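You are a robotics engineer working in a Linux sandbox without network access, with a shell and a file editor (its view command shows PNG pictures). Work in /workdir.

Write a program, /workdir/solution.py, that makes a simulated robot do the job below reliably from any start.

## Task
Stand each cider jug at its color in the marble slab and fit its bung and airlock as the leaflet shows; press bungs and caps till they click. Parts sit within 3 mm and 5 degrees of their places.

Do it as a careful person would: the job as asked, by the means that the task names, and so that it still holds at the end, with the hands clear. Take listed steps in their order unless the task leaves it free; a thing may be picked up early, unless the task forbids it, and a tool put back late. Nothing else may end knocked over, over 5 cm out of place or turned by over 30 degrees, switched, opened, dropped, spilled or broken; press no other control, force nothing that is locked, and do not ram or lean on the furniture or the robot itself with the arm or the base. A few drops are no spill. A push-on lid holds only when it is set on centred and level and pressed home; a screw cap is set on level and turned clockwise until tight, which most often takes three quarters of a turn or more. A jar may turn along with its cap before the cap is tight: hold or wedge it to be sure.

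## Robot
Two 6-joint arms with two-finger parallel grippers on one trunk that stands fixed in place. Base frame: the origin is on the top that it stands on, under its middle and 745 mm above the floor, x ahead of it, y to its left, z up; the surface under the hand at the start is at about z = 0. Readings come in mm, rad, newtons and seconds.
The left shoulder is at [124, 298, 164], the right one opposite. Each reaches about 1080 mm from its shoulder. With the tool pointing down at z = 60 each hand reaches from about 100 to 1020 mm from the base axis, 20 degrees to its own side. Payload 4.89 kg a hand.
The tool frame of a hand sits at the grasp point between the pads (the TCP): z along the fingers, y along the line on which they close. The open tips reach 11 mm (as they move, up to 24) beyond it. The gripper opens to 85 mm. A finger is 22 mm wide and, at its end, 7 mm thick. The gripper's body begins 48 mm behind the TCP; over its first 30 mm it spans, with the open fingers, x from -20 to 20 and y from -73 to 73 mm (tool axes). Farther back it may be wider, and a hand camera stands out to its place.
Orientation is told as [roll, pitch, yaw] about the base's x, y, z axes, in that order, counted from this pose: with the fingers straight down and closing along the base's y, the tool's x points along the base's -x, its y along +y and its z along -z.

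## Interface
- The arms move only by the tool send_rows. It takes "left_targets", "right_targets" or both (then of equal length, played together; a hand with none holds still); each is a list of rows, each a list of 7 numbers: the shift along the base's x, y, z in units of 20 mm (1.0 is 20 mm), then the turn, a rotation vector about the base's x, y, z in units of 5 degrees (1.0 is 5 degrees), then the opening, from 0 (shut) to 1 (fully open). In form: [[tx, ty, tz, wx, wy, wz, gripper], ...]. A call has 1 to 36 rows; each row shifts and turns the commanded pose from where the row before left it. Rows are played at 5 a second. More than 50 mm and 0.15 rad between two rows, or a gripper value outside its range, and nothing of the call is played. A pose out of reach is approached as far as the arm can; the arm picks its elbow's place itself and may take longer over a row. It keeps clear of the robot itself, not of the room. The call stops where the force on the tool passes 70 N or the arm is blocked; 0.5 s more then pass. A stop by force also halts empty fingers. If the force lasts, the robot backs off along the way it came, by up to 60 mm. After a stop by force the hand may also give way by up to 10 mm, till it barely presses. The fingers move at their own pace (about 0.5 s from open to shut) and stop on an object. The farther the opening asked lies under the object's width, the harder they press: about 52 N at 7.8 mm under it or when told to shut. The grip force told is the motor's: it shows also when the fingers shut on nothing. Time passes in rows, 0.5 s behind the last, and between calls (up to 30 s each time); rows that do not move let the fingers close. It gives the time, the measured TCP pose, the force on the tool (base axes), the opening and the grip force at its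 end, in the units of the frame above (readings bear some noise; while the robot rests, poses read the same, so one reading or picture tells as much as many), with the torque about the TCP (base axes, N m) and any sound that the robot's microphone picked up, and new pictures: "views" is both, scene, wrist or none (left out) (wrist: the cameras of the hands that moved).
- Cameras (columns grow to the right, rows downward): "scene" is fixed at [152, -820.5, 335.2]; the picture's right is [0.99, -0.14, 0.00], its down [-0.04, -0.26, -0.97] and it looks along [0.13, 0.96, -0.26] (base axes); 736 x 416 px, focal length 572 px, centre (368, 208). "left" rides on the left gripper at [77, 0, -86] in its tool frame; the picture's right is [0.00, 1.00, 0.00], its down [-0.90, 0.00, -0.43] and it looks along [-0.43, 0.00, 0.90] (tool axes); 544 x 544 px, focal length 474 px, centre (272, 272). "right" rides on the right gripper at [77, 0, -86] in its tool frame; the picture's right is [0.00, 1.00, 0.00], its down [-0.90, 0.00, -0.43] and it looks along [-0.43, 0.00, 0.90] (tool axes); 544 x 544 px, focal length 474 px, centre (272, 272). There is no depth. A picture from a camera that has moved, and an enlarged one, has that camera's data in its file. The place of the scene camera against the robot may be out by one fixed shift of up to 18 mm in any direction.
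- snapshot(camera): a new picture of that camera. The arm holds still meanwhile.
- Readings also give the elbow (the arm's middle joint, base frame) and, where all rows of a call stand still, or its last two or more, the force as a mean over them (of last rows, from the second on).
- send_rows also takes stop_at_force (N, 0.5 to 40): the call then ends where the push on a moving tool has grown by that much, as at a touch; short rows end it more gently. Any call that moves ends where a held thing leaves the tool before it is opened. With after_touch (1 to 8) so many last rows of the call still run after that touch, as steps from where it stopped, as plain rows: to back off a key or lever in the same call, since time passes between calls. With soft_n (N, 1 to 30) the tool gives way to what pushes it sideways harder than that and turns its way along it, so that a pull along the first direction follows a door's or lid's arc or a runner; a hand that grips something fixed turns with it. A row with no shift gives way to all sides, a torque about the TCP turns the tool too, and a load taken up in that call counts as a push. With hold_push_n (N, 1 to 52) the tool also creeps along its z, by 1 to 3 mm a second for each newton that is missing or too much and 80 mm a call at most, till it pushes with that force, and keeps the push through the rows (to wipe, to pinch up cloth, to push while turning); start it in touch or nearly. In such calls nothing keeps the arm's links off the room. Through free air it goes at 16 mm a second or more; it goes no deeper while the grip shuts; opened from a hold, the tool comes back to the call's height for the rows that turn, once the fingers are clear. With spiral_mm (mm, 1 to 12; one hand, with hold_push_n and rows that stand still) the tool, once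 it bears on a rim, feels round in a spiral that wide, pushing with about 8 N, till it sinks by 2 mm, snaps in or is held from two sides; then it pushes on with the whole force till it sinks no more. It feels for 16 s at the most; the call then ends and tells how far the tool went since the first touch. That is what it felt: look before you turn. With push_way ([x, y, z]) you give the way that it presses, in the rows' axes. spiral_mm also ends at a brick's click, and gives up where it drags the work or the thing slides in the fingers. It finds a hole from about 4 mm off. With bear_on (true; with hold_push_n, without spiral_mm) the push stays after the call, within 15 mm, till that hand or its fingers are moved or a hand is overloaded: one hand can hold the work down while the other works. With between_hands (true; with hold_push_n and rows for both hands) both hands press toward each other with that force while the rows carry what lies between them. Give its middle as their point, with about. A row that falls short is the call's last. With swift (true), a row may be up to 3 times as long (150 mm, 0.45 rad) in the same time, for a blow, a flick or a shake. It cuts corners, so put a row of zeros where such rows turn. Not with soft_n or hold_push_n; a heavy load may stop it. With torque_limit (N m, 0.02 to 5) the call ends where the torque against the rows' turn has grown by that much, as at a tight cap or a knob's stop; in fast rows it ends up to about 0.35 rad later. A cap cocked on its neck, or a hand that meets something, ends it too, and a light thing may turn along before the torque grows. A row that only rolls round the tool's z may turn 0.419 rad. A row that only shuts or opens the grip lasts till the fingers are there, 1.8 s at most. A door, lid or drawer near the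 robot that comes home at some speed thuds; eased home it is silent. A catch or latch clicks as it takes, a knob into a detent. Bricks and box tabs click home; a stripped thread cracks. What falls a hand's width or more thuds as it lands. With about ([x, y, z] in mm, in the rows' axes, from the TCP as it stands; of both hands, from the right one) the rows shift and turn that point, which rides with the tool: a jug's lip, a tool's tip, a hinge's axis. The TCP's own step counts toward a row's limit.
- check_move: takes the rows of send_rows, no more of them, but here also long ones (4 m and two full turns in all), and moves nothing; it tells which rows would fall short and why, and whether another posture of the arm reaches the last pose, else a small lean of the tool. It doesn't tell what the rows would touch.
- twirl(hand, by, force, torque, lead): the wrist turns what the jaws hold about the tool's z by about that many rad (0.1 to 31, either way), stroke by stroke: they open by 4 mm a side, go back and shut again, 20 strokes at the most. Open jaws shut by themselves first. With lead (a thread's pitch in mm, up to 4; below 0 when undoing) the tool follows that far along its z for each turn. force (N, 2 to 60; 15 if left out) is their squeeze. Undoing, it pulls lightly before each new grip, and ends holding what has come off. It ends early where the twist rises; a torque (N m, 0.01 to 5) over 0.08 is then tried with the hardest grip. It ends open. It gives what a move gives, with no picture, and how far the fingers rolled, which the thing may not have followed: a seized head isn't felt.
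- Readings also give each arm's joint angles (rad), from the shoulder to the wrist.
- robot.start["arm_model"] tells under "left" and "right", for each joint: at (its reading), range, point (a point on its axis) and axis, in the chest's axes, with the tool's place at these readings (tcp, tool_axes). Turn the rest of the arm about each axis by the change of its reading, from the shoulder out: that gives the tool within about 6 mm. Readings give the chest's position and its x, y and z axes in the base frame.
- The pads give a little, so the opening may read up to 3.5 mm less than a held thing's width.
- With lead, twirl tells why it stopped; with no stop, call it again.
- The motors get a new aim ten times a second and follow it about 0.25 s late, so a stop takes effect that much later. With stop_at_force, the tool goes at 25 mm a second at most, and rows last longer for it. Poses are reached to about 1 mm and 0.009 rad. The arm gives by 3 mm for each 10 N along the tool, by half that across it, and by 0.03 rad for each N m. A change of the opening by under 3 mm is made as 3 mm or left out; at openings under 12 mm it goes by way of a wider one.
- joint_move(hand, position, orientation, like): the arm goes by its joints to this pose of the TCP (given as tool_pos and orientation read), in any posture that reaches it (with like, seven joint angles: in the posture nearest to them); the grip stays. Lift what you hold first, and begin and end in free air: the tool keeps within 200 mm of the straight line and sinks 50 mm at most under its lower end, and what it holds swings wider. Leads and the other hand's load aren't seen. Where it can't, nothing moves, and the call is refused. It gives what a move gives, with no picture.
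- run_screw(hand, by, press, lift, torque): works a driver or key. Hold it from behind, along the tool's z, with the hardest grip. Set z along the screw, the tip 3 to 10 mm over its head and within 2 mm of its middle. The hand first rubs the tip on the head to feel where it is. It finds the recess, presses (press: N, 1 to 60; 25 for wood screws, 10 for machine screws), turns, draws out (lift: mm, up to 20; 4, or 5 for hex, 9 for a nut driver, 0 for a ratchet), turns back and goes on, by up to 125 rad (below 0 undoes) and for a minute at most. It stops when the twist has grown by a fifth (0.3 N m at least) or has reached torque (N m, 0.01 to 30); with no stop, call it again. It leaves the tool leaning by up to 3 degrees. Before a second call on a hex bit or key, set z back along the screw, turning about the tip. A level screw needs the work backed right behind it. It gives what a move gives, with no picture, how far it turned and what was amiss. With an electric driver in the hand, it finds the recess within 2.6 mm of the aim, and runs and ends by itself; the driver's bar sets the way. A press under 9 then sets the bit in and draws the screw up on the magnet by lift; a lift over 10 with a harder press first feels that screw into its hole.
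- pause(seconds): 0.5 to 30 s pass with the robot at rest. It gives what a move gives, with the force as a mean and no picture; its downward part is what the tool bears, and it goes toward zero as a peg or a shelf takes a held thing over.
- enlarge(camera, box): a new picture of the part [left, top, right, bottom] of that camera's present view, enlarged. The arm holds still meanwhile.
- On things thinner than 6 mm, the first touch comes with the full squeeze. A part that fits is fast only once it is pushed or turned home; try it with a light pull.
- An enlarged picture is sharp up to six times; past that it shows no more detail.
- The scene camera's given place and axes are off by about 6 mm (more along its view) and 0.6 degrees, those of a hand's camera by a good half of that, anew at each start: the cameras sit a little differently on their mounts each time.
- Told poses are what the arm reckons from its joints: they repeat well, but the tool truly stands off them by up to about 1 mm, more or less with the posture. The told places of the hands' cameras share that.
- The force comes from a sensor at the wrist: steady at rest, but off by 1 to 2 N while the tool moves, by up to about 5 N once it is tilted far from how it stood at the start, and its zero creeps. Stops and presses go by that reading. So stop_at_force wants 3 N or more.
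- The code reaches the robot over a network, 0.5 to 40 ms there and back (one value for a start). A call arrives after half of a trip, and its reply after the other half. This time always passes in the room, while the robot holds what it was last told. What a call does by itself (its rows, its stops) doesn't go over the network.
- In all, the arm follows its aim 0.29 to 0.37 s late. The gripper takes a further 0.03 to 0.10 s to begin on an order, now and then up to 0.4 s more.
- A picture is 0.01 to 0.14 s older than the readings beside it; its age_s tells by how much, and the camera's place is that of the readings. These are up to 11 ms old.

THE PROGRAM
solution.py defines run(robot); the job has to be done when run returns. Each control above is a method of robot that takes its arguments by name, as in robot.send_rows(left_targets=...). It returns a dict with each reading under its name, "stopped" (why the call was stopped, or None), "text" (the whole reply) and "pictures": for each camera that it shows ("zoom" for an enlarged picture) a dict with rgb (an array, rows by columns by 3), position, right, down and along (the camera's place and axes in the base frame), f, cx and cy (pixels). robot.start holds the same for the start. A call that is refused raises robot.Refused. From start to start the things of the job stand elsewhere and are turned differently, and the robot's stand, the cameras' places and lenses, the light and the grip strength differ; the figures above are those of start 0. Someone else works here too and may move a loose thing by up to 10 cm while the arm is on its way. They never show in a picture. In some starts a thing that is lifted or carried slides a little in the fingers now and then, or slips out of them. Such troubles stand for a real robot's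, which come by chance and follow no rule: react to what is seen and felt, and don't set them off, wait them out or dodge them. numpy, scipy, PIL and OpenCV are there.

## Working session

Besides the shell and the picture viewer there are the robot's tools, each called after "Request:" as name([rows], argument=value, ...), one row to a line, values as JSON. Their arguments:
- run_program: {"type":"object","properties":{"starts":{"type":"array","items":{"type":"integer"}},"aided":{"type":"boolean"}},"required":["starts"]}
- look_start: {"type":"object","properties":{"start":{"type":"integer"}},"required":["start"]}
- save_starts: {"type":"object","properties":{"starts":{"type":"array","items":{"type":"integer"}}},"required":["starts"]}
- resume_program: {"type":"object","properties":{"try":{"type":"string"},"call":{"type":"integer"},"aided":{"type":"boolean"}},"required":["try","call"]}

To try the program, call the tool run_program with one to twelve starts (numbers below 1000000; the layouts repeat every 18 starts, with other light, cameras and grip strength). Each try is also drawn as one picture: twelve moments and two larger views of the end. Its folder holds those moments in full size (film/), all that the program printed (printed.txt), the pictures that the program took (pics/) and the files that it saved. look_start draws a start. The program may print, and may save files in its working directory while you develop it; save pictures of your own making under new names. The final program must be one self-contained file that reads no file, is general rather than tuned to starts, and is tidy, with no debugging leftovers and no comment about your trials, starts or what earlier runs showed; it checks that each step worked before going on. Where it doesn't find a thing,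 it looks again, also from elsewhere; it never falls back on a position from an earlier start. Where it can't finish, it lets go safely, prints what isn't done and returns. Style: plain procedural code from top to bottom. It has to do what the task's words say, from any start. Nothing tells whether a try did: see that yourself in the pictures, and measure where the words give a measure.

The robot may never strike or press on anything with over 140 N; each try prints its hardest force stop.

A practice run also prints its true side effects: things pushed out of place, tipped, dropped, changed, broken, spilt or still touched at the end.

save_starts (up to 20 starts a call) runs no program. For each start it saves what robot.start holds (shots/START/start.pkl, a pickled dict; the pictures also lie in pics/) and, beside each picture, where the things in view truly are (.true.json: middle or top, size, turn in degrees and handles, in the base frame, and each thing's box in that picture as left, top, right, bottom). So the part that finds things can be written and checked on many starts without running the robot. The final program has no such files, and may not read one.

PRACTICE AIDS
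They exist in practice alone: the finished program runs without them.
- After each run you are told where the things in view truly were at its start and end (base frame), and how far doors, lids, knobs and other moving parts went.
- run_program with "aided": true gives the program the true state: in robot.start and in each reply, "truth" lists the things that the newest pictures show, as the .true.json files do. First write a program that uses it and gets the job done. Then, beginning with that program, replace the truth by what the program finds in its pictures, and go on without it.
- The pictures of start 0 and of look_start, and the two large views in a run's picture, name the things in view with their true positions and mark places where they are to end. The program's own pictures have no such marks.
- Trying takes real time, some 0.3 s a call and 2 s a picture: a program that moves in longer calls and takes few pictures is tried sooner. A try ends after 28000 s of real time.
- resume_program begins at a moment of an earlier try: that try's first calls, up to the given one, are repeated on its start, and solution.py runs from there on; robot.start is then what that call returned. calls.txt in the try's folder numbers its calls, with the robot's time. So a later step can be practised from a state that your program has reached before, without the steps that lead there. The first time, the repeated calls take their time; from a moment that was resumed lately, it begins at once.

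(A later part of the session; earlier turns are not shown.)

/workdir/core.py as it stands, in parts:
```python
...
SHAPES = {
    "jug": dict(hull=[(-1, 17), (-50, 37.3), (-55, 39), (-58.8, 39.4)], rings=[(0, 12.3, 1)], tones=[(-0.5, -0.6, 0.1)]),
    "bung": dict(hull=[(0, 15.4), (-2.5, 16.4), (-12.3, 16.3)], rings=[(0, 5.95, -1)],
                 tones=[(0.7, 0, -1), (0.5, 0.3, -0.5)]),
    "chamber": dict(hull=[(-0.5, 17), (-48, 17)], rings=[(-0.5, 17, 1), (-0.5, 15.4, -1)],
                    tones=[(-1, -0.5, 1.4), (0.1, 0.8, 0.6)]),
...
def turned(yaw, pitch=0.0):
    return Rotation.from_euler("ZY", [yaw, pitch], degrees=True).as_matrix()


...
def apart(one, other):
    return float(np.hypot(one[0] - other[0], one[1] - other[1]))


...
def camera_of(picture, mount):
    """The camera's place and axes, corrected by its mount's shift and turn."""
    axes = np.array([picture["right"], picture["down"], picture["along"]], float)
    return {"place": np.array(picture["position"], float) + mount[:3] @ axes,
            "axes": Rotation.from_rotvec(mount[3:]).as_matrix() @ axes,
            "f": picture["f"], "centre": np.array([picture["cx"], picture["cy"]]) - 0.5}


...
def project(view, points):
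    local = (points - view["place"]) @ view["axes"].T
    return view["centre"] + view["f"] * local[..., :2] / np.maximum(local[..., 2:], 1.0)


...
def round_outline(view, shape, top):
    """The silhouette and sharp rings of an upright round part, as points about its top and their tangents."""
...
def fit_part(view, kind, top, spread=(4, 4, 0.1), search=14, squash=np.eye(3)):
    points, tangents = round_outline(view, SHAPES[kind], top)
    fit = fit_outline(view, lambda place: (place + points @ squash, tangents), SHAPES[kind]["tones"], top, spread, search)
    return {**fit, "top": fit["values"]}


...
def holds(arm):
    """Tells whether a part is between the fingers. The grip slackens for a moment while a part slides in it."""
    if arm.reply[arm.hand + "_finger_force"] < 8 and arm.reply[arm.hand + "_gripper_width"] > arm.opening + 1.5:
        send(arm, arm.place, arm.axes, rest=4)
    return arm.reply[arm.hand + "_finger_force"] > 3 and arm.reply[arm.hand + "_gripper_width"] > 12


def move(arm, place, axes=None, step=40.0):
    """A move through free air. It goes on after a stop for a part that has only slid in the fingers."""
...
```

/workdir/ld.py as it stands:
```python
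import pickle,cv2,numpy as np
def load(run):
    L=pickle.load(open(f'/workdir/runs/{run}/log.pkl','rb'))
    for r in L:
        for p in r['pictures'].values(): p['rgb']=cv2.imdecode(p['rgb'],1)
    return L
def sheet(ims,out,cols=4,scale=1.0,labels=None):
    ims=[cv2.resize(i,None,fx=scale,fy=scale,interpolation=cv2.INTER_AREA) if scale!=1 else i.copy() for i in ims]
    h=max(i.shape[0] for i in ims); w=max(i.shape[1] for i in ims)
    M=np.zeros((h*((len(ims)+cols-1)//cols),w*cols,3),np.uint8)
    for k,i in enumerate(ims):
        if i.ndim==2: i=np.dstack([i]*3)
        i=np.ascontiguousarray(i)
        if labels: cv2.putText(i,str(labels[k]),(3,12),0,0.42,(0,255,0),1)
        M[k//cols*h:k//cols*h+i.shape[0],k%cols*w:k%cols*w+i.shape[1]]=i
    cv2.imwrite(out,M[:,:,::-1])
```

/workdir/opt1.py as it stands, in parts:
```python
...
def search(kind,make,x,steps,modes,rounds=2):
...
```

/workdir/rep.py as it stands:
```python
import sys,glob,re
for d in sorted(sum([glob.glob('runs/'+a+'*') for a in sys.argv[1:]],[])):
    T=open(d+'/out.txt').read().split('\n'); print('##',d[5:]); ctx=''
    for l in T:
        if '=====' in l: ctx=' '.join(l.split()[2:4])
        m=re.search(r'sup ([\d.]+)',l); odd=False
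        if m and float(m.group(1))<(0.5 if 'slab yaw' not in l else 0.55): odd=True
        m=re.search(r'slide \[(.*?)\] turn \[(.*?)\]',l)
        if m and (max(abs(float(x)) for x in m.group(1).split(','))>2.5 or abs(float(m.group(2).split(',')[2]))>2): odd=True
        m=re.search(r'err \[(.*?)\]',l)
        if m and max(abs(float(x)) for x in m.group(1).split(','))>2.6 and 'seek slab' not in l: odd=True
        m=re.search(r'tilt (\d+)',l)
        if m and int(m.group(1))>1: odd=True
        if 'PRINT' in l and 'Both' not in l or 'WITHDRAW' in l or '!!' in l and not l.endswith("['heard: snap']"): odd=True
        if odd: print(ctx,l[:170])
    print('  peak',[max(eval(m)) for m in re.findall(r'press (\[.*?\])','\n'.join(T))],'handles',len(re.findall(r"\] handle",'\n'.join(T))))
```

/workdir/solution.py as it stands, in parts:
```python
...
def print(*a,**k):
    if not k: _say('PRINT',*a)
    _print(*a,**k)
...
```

Request:
run_program(starts=[18,19,20,23,24,25,27,28,30,34], aided=true)

```text
start 18: the program ran to its end; ended at 439 s after 387 calls; force stops 0; side effects: none; picture: runs/026_start18/film.png
truly, at the start (base frame, mm): marble jug slab middle [269.0, 53.0, 9.0], turned -85.0 degrees; brown stoneware jug middle [370.0, -196.0, 83.0], turned -55.0 degrees; airlock chamber middle [270.0, -172.0, 55.0], turned -90.0 degrees; airlock float middle [370.0, -300.0, 31.0], turned -90.0 degrees; blue stoneware jug middle [367.0, 395.0, 83.0], turned -50.0 degrees; airlock float middle [375.0, 291.0, 31.0], turned -85.0 degrees; rubber bung middle [270.0, -235.0, 46.0], turned -90.0 degrees; airlock cap middle [275.0, -308.0, 18.0], turned -90.0 degrees; airlock cap middle [281.0, 275.0, 18.0], turned -85.0 degrees; airlock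 leaflet middle [608.0, 93.0, 133.0], turned -86.0 degrees; brown jug board middle [325.0, -240.0, 24.0], turned -90.0 degrees; blue jug board middle [326.0, 347.0, 24.0], turned -85.0 degrees
truly, at the end (base frame, mm): marble jug slab middle [269.0, 53.0, 9.0], turned -85.0 degrees; brown stoneware jug middle [265.0, 108.0, 77.0], turned -85.0 degrees; airlock chamber middle [265.0, 109.0, 167.0], turned -84.0 degrees; airlock float middle [264.0, 111.0, 182.0], turned -87.0 degrees; blue stoneware jug middle [274.0, -2.0, 77.0], turned -85.0 degrees; airlock chamber middle [274.0, -2.0, 167.0], turned -86.0 degrees; airlock float middle [274.0, -2.0, 182.0], turned -85.0 degrees; rubber bung middle [265.0, 109.0, 146.0], turned -85.0 degrees; airlock cap middle [265.0, 109.0, 205.0], turned -85.0 degrees; rubber bung middle [274.0, -2.0, 146.0], turned -85.0 degrees; airlock cap middle [274.0, -2.0, 205.0], turned -86.0 degrees; small green t-shirt middle [317.0, -526.0, 32.0], its own corners (two of the hem, then the upper outer ends) [[241.0, -531.0, 2.0], [311.0, -523.0, 1.0], [370.0, -620.0, 1.0], [264.0, -456.0, 1.0]], the middle of its top edge [409.0, -552.0, 2.0], 20% lying open; blue jug board middle [326.0, 347.0, 24.0], turned -85.0 degrees; brown jug board middle [325.0, -240.0, 24.0], turned -90.0 degrees
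Both jugs stand in the slab with bungs and airlocks fitted.

start 19: the program ran to its end; ended at 436 s after 379 calls; force stops 0; side effects: none; picture: runs/026_start19/film.png
truly, at the start (base frame, mm): marble jug slab middle [328.0, 62.0, 9.0], turned -65.0 degrees; brown stoneware jug middle [370.0, -196.0, 83.0], turned -55.0 degrees; airlock chamber middle [270.0, -172.0, 55.0], turned -90.0 degrees; airlock float middle [370.0, -300.0, 31.0], turned -90.0 degrees; blue stoneware jug middle [374.0, 387.0, 83.0], turned -57.0 degrees; airlock chamber middle [274.0, 414.0, 55.0], turned -92.0 degrees; airlock float middle [370.0, 282.0, 31.0], turned -92.0 degrees; rubber bung middle [270.0, -235.0, 46.0], turned -90.0 degrees; airlock cap middle [275.0, -308.0, 18.0], turned -90.0 degrees; rubber bung middle [272.0, 351.0, 46.0], turned -92.0 degrees; airlock cap middle [274.0, 278.0, 18.0], turned -92.0 degrees; airlock leaflet middle [591.0, 9.0, 133.0], turned -99.0 degrees; blue jug board middle [327.0, 344.0, 24.0], turned -92.0 degrees; brown jug board middle [325.0, -240.0, 24.0], turned -90.0 degrees
truly, at the end (base frame, mm): marble jug slab middle [328.0, 62.0, 9.0], turned -65.0 degrees; brown stoneware jug middle [305.0, 111.0, 77.0], turned -66.0 degrees; airlock chamber middle [305.0, 112.0, 167.0], turned -65.0 degrees; airlock float middle [305.0, 112.0, 182.0], turned -66.0 degrees; blue stoneware jug middle [352.0, 12.0, 77.0], turned -65.0 degrees; airlock chamber middle [352.0, 12.0, 167.0], turned -65.0 degrees; airlock float middle [352.0, 12.0, 182.0], turned -66.0 degrees; rubber bung middle [305.0, 112.0, 146.0], turned -66.0 degrees; airlock cap middle [305.0, 112.0, 205.0], turned -66.0 degrees; rubber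 bung middle [352.0, 12.0, 146.0], turned -65.0 degrees; airlock cap middle [352.0, 12.0, 205.0], turned -66.0 degrees; small green t-shirt middle [317.0, -526.0, 32.0], its own corners (two of the hem, then the upper outer ends) [[241.0, -531.0, 2.0], [311.0, -523.0, 1.0], [370.0, -620.0, 1.0], [264.0, -456.0, 1.0]], the middle of its top edge [409.0, -552.0, 2.0], 20% lying open; brown jug board middle [325.0, -240.0, 24.0], turned -90.0 degrees
Both jugs stand in the slab with bungs and airlocks fitted.

start 20: the program ran to its end; ended at 440 s after 383 calls; force stops 0; side effects: none; picture: runs/026_start20/film.png
truly, at the start (base frame, mm): marble jug slab middle [270.0, 65.0, 9.0], turned -80.0 degrees; brown stoneware jug middle [375.0, -194.0, 83.0], turned -57.0 degrees; airlock chamber middle [276.0, -166.0, 55.0], turned -92.0 degrees; blue stoneware jug middle [362.0, 389.0, 83.0], turned -54.0 degrees; airlock chamber middle [261.0, 410.0, 55.0], turned -89.0 degrees; airlock float middle [364.0, 284.0, 31.0], turned -89.0 degrees; rubber bung middle [273.0, -229.0, 46.0], turned -92.0 degrees; rubber bung middle [263.0, 347.0, 46.0], turned -89.0 degrees; airlock cap middle [269.0, 274.0, 18.0], turned -89.0 degrees; airlock leaflet middle [608.0, -68.0, 133.0], turned -89.0 degrees; brown jug board middle [328.0, -236.0, 24.0], turned -92.0 degrees; blue jug board middle [318.0, 343.0, 24.0], turned -89.0 degrees
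truly, at the end (base frame, mm): marble jug slab middle [270.0, 65.0, 9.0], turned -80.0 degrees; brown stoneware jug middle [260.0, 119.0, 77.0], turned -80.0 degrees; airlock chamber middle [260.0, 120.0, 167.0], turned -80.0 degrees; airlock float middle [262.0, 120.0, 182.0], turned -83.0 degrees; blue stoneware jug middle [280.0, 10.0, 77.0], turned -81.0 degrees; airlock chamber middle [280.0, 10.0, 167.0], turned -80.0 degrees; airlock float middle [280.0, 11.0, 182.0], turned -82.0 degrees; rubber bung middle [260.0, 120.0, 146.0], turned -79.0 degrees; airlock cap middle [261.0, 120.0, 205.0], turned -80.0 degrees; rubber bung middle [280.0, 11.0, 146.0], turned -86.0 degrees; airlock cap middle [280.0, 10.0, 205.0], turned -81.0 degrees; small green t-shirt middle [317.0, -526.0, 32.0], its own corners (two of the hem, then the upper outer ends) [[241.0, -531.0, 2.0], [311.0, -523.0, 1.0], [370.0, -620.0, 1.0], [264.0, -456.0, 1.0]], the middle of its top edge [409.0, -552.0, 2.0], 20% lying open; blue jug board middle [318.0, 343.0, 24.0], turned -89.0 degrees; brown jug board middle [328.0, -236.0, 24.0], turned -92.0 degrees
Both jugs stand in the slab with bungs and airlocks fitted.

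start 23: the program ran to its end; ended at 441 s after 386 calls; force stops 0; side effects: none; picture: runs/026_start23/film.png
truly, at the start (base frame, mm): marble jug slab middle [269.0, 123.0, 9.0], turned -83.0 degrees; brown stoneware jug middle [370.0, -146.0, 83.0], turned -55.0 degrees; airlock chamber middle [270.0, -122.0, 55.0], turned -90.0 degrees; airlock float middle [370.0, -250.0, 31.0], turned -90.0 degrees; blue stoneware jug middle [379.0, 441.0, 83.0], turned -63.0 degrees; airlock chamber middle [283.0, 479.0, 55.0], turned -98.0 degrees; airlock float middle [363.0, 338.0, 31.0], turned -98.0 degrees; rubber bung middle [270.0, -185.0, 46.0], turned -90.0 degrees; airlock cap middle [275.0, -258.0, 18.0], turned -90.0 degrees; rubber bung middle [274.0, 417.0, 46.0], turned -98.0 degrees; airlock cap middle [268.0, 344.0, 18.0], turned -98.0 degrees; airlock leaflet middle [606.0, 112.0, 133.0], turned -86.0 degrees; brown jug board middle [325.0, -190.0, 24.0], turned -90.0 degrees
truly, at the end (base frame, mm): marble jug slab middle [269.0, 123.0, 9.0], turned -83.0 degrees; brown stoneware jug middle [263.0, 178.0, 77.0], turned -82.0 degrees; airlock chamber middle [263.0, 179.0, 167.0], turned -82.0 degrees; airlock float middle [264.0, 179.0, 182.0], turned -84.0 degrees; blue stoneware jug middle [276.0, 68.0, 77.0], turned -83.0 degrees; airlock chamber middle [276.0, 68.0, 167.0], turned -84.0 degrees; airlock float middle [276.0, 69.0, 182.0], turned -84.0 degrees; rubber bung middle [263.0, 179.0, 146.0], turned -88.0 degrees; airlock cap middle [263.0, 179.0, 205.0], turned -83.0 degrees; rubber bung middle [276.0, 68.0, 146.0], turned -83.0 degrees; airlock cap middle [276.0, 68.0, 205.0], turned -84.0 degrees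; small green t-shirt middle [317.0, -476.0, 32.0], its own corners (two of the hem, then the upper outer ends) [[241.0, -481.0, 2.0], [311.0, -473.0, 1.0], [370.0, -570.0, 1.0], [264.0, -406.0, 1.0]], the middle of its top edge [409.0, -502.0, 2.0], 20% lying open; blue jug board middle [328.0, 404.0, 24.0], turned -98.0 degrees
Both jugs stand in the slab with bungs and airlocks fitted.

start 24: the program ran to its end; ended at 433 s after 381 calls; force stops 0; side effects: none; picture: runs/026_start24/film.png
truly, at the start (base frame, mm): marble jug slab middle [312.0, 80.0, 9.0], turned -88.0 degrees; brown stoneware jug middle [355.0, -183.0, 83.0], turned -50.0 degrees; airlock chamber middle [253.0, -168.0, 55.0], turned -85.0 degrees; blue stoneware jug middle [379.0, 408.0, 83.0], turned -60.0 degrees; airlock chamber middle [281.0, 440.0, 55.0], turned -95.0 degrees; airlock float middle [369.0, 304.0, 31.0], turned -95.0 degrees; rubber bung middle [258.0, -231.0, 46.0], turned -85.0 degrees; rubber bung middle [275.0, 377.0, 46.0], turned -95.0 degrees; airlock cap middle [274.0, 304.0, 18.0], turned -95.0 degrees; airlock leaflet middle [581.0, 33.0, 133.0], turned -97.0 degrees; blue jug board middle [330.0, 367.0, 24.0], turned -95.0 degrees; brown jug board middle [314.0, -231.0, 24.0], turned -85.0 degrees
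truly, at the end (base frame, mm): marble jug slab middle [312.0, 80.0, 9.0], turned -88.0 degrees; brown stoneware jug middle [312.0, 137.0, 77.0], turned -88.0 degrees; airlock chamber middle [312.0, 138.0, 167.0], turned -89.0 degrees; airlock float middle [314.0, 136.0, 182.0], turned -90.0 degrees; blue stoneware jug middle [315.0, 25.0, 77.0], turned -88.0 degrees; airlock chamber middle [316.0, 26.0, 167.0], turned -88.0 degrees; airlock float middle [314.0, 28.0, 182.0], turned -87.0 degrees; rubber bung middle [312.0, 138.0, 146.0], turned -88.0 degrees; airlock cap middle [312.0, 138.0, 205.0], turned -89.0 degrees; rubber bung middle [315.0, 26.0, 146.0], turned -88.0 degrees; airlock cap middle [316.0, 26.0, 205.0], turned -89.0 degrees; small green t-shirt middle [317.0, -526.0, 32.0], its own corners (two of the hem, then the upper outer ends) [[241.0, -531.0, 2.0], [311.0, -523.0, 1.0], [370.0, -620.0, 1.0], [264.0, -456.0, 1.0]], the middle of its top edge [409.0, -552.0, 2.0], 20% lying open; blue jug board middle [329.0, 367.0, 24.0], turned -95.0 degrees; brown jug board middle [314.0, -230.0, 24.0], turned -85.0 degrees
Both jugs stand in the slab with bungs and airlocks fitted.

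start 25: the program ran to its end; ended at 446 s after 392 calls; force stops 0; side effects: none; picture: runs/026_start25/film.png
truly, at the start (base frame, mm): marble jug slab middle [279.0, 100.0, 9.0], turned -66.0 degrees; brown stoneware jug middle [370.0, -146.0, 83.0], turned -55.0 degrees; airlock chamber middle [270.0, -122.0, 55.0], turned -90.0 degrees; airlock float middle [370.0, -250.0, 31.0], turned -90.0 degrees; blue stoneware jug middle [368.0, 443.0, 83.0], turned -54.0 degrees; airlock float middle [369.0, 339.0, 31.0], turned -89.0 degrees; rubber bung middle [270.0, -185.0, 46.0], turned -90.0 degrees; airlock cap middle [275.0, -258.0, 18.0], turned -90.0 degrees; airlock cap middle [274.0, 329.0, 18.0], turned -89.0 degrees; airlock leaflet middle [588.0, 3.0, 133.0], turned -97.0 degrees; brown jug board middle [325.0, -190.0, 24.0], turned -90.0 degrees
truly, at the end (base frame, mm): marble jug slab middle [279.0, 100.0, 9.0], turned -66.0 degrees; brown stoneware jug middle [258.0, 150.0, 77.0], turned -66.0 degrees; airlock chamber middle [258.0, 151.0, 167.0], turned -66.0 degrees; airlock float middle [259.0, 152.0, 182.0], turned -67.0 degrees; blue stoneware jug middle [302.0, 48.0, 77.0], turned -65.0 degrees; airlock chamber middle [302.0, 48.0, 167.0], turned -66.0 degrees; airlock float middle [302.0, 48.0, 182.0], turned -66.0 degrees; rubber bung middle [258.0, 151.0, 146.0], turned -66.0 degrees; airlock cap middle [258.0, 152.0, 205.0], turned -66.0 degrees; rubber bung middle [302.0, 49.0, 146.0], turned -58.0 degrees; airlock cap middle [302.0, 48.0, 205.0], turned -66.0 degrees; small green t-shirt middle [317.0, -476.0, 32.0], its own corners (two of the hem, then the upper outer ends) [[241.0, -481.0, 2.0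], [311.0, -473.0, 1.0], [370.0, -570.0, 1.0], [264.0, -406.0, 1.0]], the middle of its top edge [409.0, -502.0, 2.0], 20% lying open; blue jug board middle [323.0, 398.0, 24.0], turned -89.0 degrees
Both jugs stand in the slab with bungs and airlocks fitted.

start 27: the program ran to its end; ended at 454 s after 397 calls; force stops 0; side effects: none; picture: runs/026_start27/film.png
truly, at the start (base frame, mm): marble jug slab middle [337.0, 189.0, 9.0], turned -94.0 degrees; brown stoneware jug middle [368.0, -47.0, 83.0], turned -55.0 degrees; airlock chamber middle [267.0, -23.0, 55.0], turned -90.0 degrees; airlock float middle [367.0, -151.0, 31.0], turned -90.0 degrees; blue stoneware jug middle [363.0, 535.0, 83.0], turned -50.0 degrees; airlock chamber middle [261.0, 549.0, 55.0], turned -85.0 degrees; airlock float middle [372.0, 431.0, 31.0], turned -85.0 degrees; rubber bung middle [267.0, -86.0, 46.0], turned -90.0 degrees; airlock cap middle [272.0, -159.0, 18.0], turned -90.0 degrees; rubber bung middle [267.0, 486.0, 46.0], turned -85.0 degrees; airlock cap middle [278.0, 414.0, 18.0], turned -85.0 degrees; airlock leaflet middle [591.0, 203.0, 133.0], turned -81.0 degrees; brown jug board middle [322.0, -91.0, 24.0], turned -90.0 degrees
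truly, at the end (base frame, mm): marble jug slab middle [337.0, 189.0, 9.0], turned -94.0 degrees; brown stoneware jug middle [339.0, 243.0, 77.0], turned -94.0 degrees; airlock chamber middle [339.0, 244.0, 167.0], turned -94.0 degrees; airlock float middle [338.0, 243.0, 182.0], turned -89.0 degrees; blue stoneware jug middle [331.0, 133.0, 77.0], turned -94.0 degrees; airlock chamber middle [332.0, 133.0, 167.0], turned -96.0 degrees; airlock float middle [331.0, 134.0, 182.0], turned -94.0 degrees; rubber bung middle [339.0, 244.0, 146.0], turned -94.0 degrees; airlock cap middle [339.0, 244.0, 205.0], turned -95.0 degrees; rubber bung middle [331.0, 134.0, 146.0], turned -95.0 degrees; airlock cap middle [332.0, 133.0, 205.0], turned -95.0 degrees; blue jug board middle [322.0, 487.0, 24.0], turned -85.0 degrees; small green t-shirt middle [317.0, -376.0, 32.0], its own corners (two of the hem, then the upper outer ends) [[241.0, -381.0, 2.0], [311.0, -373.0, 1.0], [370.0, -470.0, 1.0], [264.0, -306.0, 1.0]], the middle of its top edge [409.0, -402.0, 2.0], 20% lying open
right arm, place part float - the fingers shut on nothing
Both jugs stand in the slab with bungs and airlocks fitted.

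start 28: the program ran to its end; ended at 444 s after 387 calls; force stops 0; side effects: none; picture: runs/026_start28/film.png
truly, at the start (base frame, mm): marble jug slab middle [330.0, 99.0, 9.0], turned -92.0 degrees; brown stoneware jug middle [376.0, -147.0, 83.0], turned -58.0 degrees; airlock chamber middle [277.0, -119.0, 55.0], turned -93.0 degrees; airlock float middle [371.0, -251.0, 31.0], turned -93.0 degrees; blue stoneware jug middle [367.0, 453.0, 83.0], turned -61.0 degrees; airlock float middle [356.0, 349.0, 31.0], turned -96.0 degrees; rubber bung middle [274.0, -182.0, 46.0], turned -93.0 degrees; airlock cap middle [276.0, -255.0, 18.0], turned -93.0 degrees; airlock cap middle [260.0, 351.0, 18.0], turned -96.0 degrees; airlock leaflet middle [589.0, 124.0, 133.0], turned -98.0 degrees; brown jug board middle [329.0, -190.0, 24.0], turned -93.0 degrees
truly, at the end (base frame, mm): marble jug slab middle [330.0, 99.0, 9.0], turned -92.0 degrees; brown stoneware jug middle [332.0, 154.0, 77.0], turned -93.0 degrees; airlock chamber middle [332.0, 155.0, 167.0], turned -92.0 degrees; airlock float middle [332.0, 155.0, 182.0], turned -92.0 degrees; blue stoneware jug middle [330.0, 43.0, 77.0], turned -92.0 degrees; airlock chamber middle [330.0, 44.0, 167.0], turned -92.0 degrees; airlock float middle [329.0, 44.0, 182.0], turned -93.0 degrees; rubber bung middle [332.0, 155.0, 146.0], turned -92.0 degrees; airlock cap middle [332.0, 155.0, 205.0], turned -92.0 degrees; rubber bung middle [330.0, 44.0, 146.0], turned -92.0 degrees; airlock cap middle [330.0, 44.0, 205.0], turned -92.0 degrees; small green t-shirt middle [317.0, -476.0, 32.0], its own corners (two of the hem, then the upper outer ends) [[241.0, -481.0, 2.0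], [311.0, -473.0, 1.0], [370.0, -570.0, 1.0], [264.0, -406.0, 1.0]], the middle of its top edge [409.0, -502.0, 2.0], 20% lying open; blue jug board middle [317.0, 414.0, 24.0], turned -96.0 degrees
Both jugs stand in the slab with bungs and airlocks fitted.

start 30: the program ran to its end; ended at 436 s after 383 calls; force stops 0; side effects: none; picture: runs/026_start30/film.png
truly, at the start (base frame, mm): marble jug slab middle [293.0, 94.0, 9.0], turned -106.0 degrees; brown stoneware jug middle [370.0, -146.0, 83.0], turned -55.0 degrees; airlock chamber middle [270.0, -122.0, 55.0], turned -90.0 degrees; airlock float middle [370.0, -250.0, 31.0], turned -90.0 degrees; blue stoneware jug middle [367.0, 439.0, 83.0], turned -66.0 degrees; airlock chamber middle [273.0, 482.0, 55.0], turned -101.0 degrees; airlock float middle [347.0, 337.0, 31.0], turned -101.0 degrees; rubber bung middle [270.0, -185.0, 46.0], turned -90.0 degrees; airlock cap middle [275.0, -258.0, 18.0], turned -90.0 degrees; rubber bung middle [261.0, 420.0, 46.0], turned -101.0 degrees; airlock cap middle [252.0, 347.0, 18.0], turned -101.0 degrees; airlock leaflet middle [611.0, 120.0, 133.0], turned -91.0 degrees; blue jug board middle [314.0, 404.0, 24.0], turned -101.0 degrees; brown jug board middle [325.0, -190.0, 24.0], turned -90.0 degrees
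truly, at the end (base frame, mm): marble jug slab middle [293.0, 94.0, 9.0], turned -106.0 degrees; brown stoneware jug middle [309.0, 145.0, 77.0], turned -106.0 degrees; airlock chamber middle [310.0, 146.0, 167.0], turned -106.0 degrees; airlock float middle [310.0, 146.0, 182.0], turned -107.0 degrees; blue stoneware jug middle [279.0, 41.0, 77.0], turned -106.0 degrees; airlock chamber middle [280.0, 41.0, 167.0], turned -107.0 degrees; airlock float middle [281.0, 41.0, 182.0], turned -106.0 degrees; rubber bung middle [310.0, 146.0, 146.0], turned -107.0 degrees; airlock cap middle [310.0, 146.0, 205.0], turned -107.0 degrees; rubber bung middle [279.0, 41.0, 146.0], turned -107.0 degrees; airlock cap middle [280.0, 41.0, 205.0], turned -107.0 degrees; small green t-shirt middle [317.0, -476.0, 32.0], its own corners (two of the hem, then the upper outer ends) [[241.0, -481.0, 2.0], [311.0, -473.0, 1.0], [370.0, -570.0, 1.0], [264.0, -406.0, 1.0]], the middle of its top edge [409.0, -502.0, 2.0], 20% lying open
Both jugs stand in the slab with bungs and airlocks fitted.

start 34: the program ran to its end; ended at 422 s after 387 calls; force stops 0; side effects: none; picture: runs/026_start34/film.png
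truly, at the start (base frame, mm): marble jug slab middle [336.0, 52.0, 9.0], turned -58.0 degrees; brown stoneware jug middle [371.0, -198.0, 83.0], turned -59.0 degrees; airlock chamber middle [273.0, -167.0, 55.0], turned -94.0 degrees; blue stoneware jug middle [363.0, 384.0, 83.0], turned -63.0 degrees; airlock chamber middle [267.0, 421.0, 55.0], turned -98.0 degrees; airlock float middle [349.0, 281.0, 31.0], turned -98.0 degrees; rubber bung middle [268.0, -230.0, 46.0], turned -94.0 degrees; rubber bung middle [258.0, 358.0, 46.0], turned -98.0 degrees; airlock cap middle [254.0, 285.0, 18.0], turned -98.0 degrees; airlock leaflet middle [590.0, 70.0, 133.0], turned -94.0 degrees
truly, at the end (base frame, mm): marble jug slab middle [336.0, 52.0, 9.0], turned -58.0 degrees; brown stoneware jug middle [308.0, 98.0, 77.0], turned -58.0 degrees; airlock chamber middle [308.0, 99.0, 167.0], turned -58.0 degrees; airlock float middle [309.0, 100.0, 182.0], turned -59.0 degrees; blue stoneware jug middle [365.0, 4.0, 77.0], turned -58.0 degrees; airlock chamber middle [365.0, 5.0, 167.0], turned -58.0 degrees; airlock float middle [363.0, 4.0, 182.0], turned -59.0 degrees; rubber bung middle [308.0, 99.0, 146.0], turned -58.0 degrees; airlock cap middle [308.0, 99.0, 205.0], turned -59.0 degrees; rubber bung middle [365.0, 5.0, 146.0], turned -58.0 degrees; airlock cap middle [365.0, 5.0, 205.0], turned -58.0 degrees; small green t-shirt middle [317.0, -526.0, 32.0], its own corners (two of the hem, then the upper outer ends) [[241.0, -531.0, 2.0], [311.0, -523.0, 1.0], [370.0, -620.0, 1.0], [264.0, -456.0, 1.0]], the middle of its top edge [409.0, -552.0, 2.0], 20% lying open; blue jug board middle [312.0, 346.0, 24.0], turned -98.0 degrees; brown jug board middle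 [323.0, -239.0, 24.0], turned -94.0 degrees
Both jugs stand in the slab with bungs and airlocks fitted.
```

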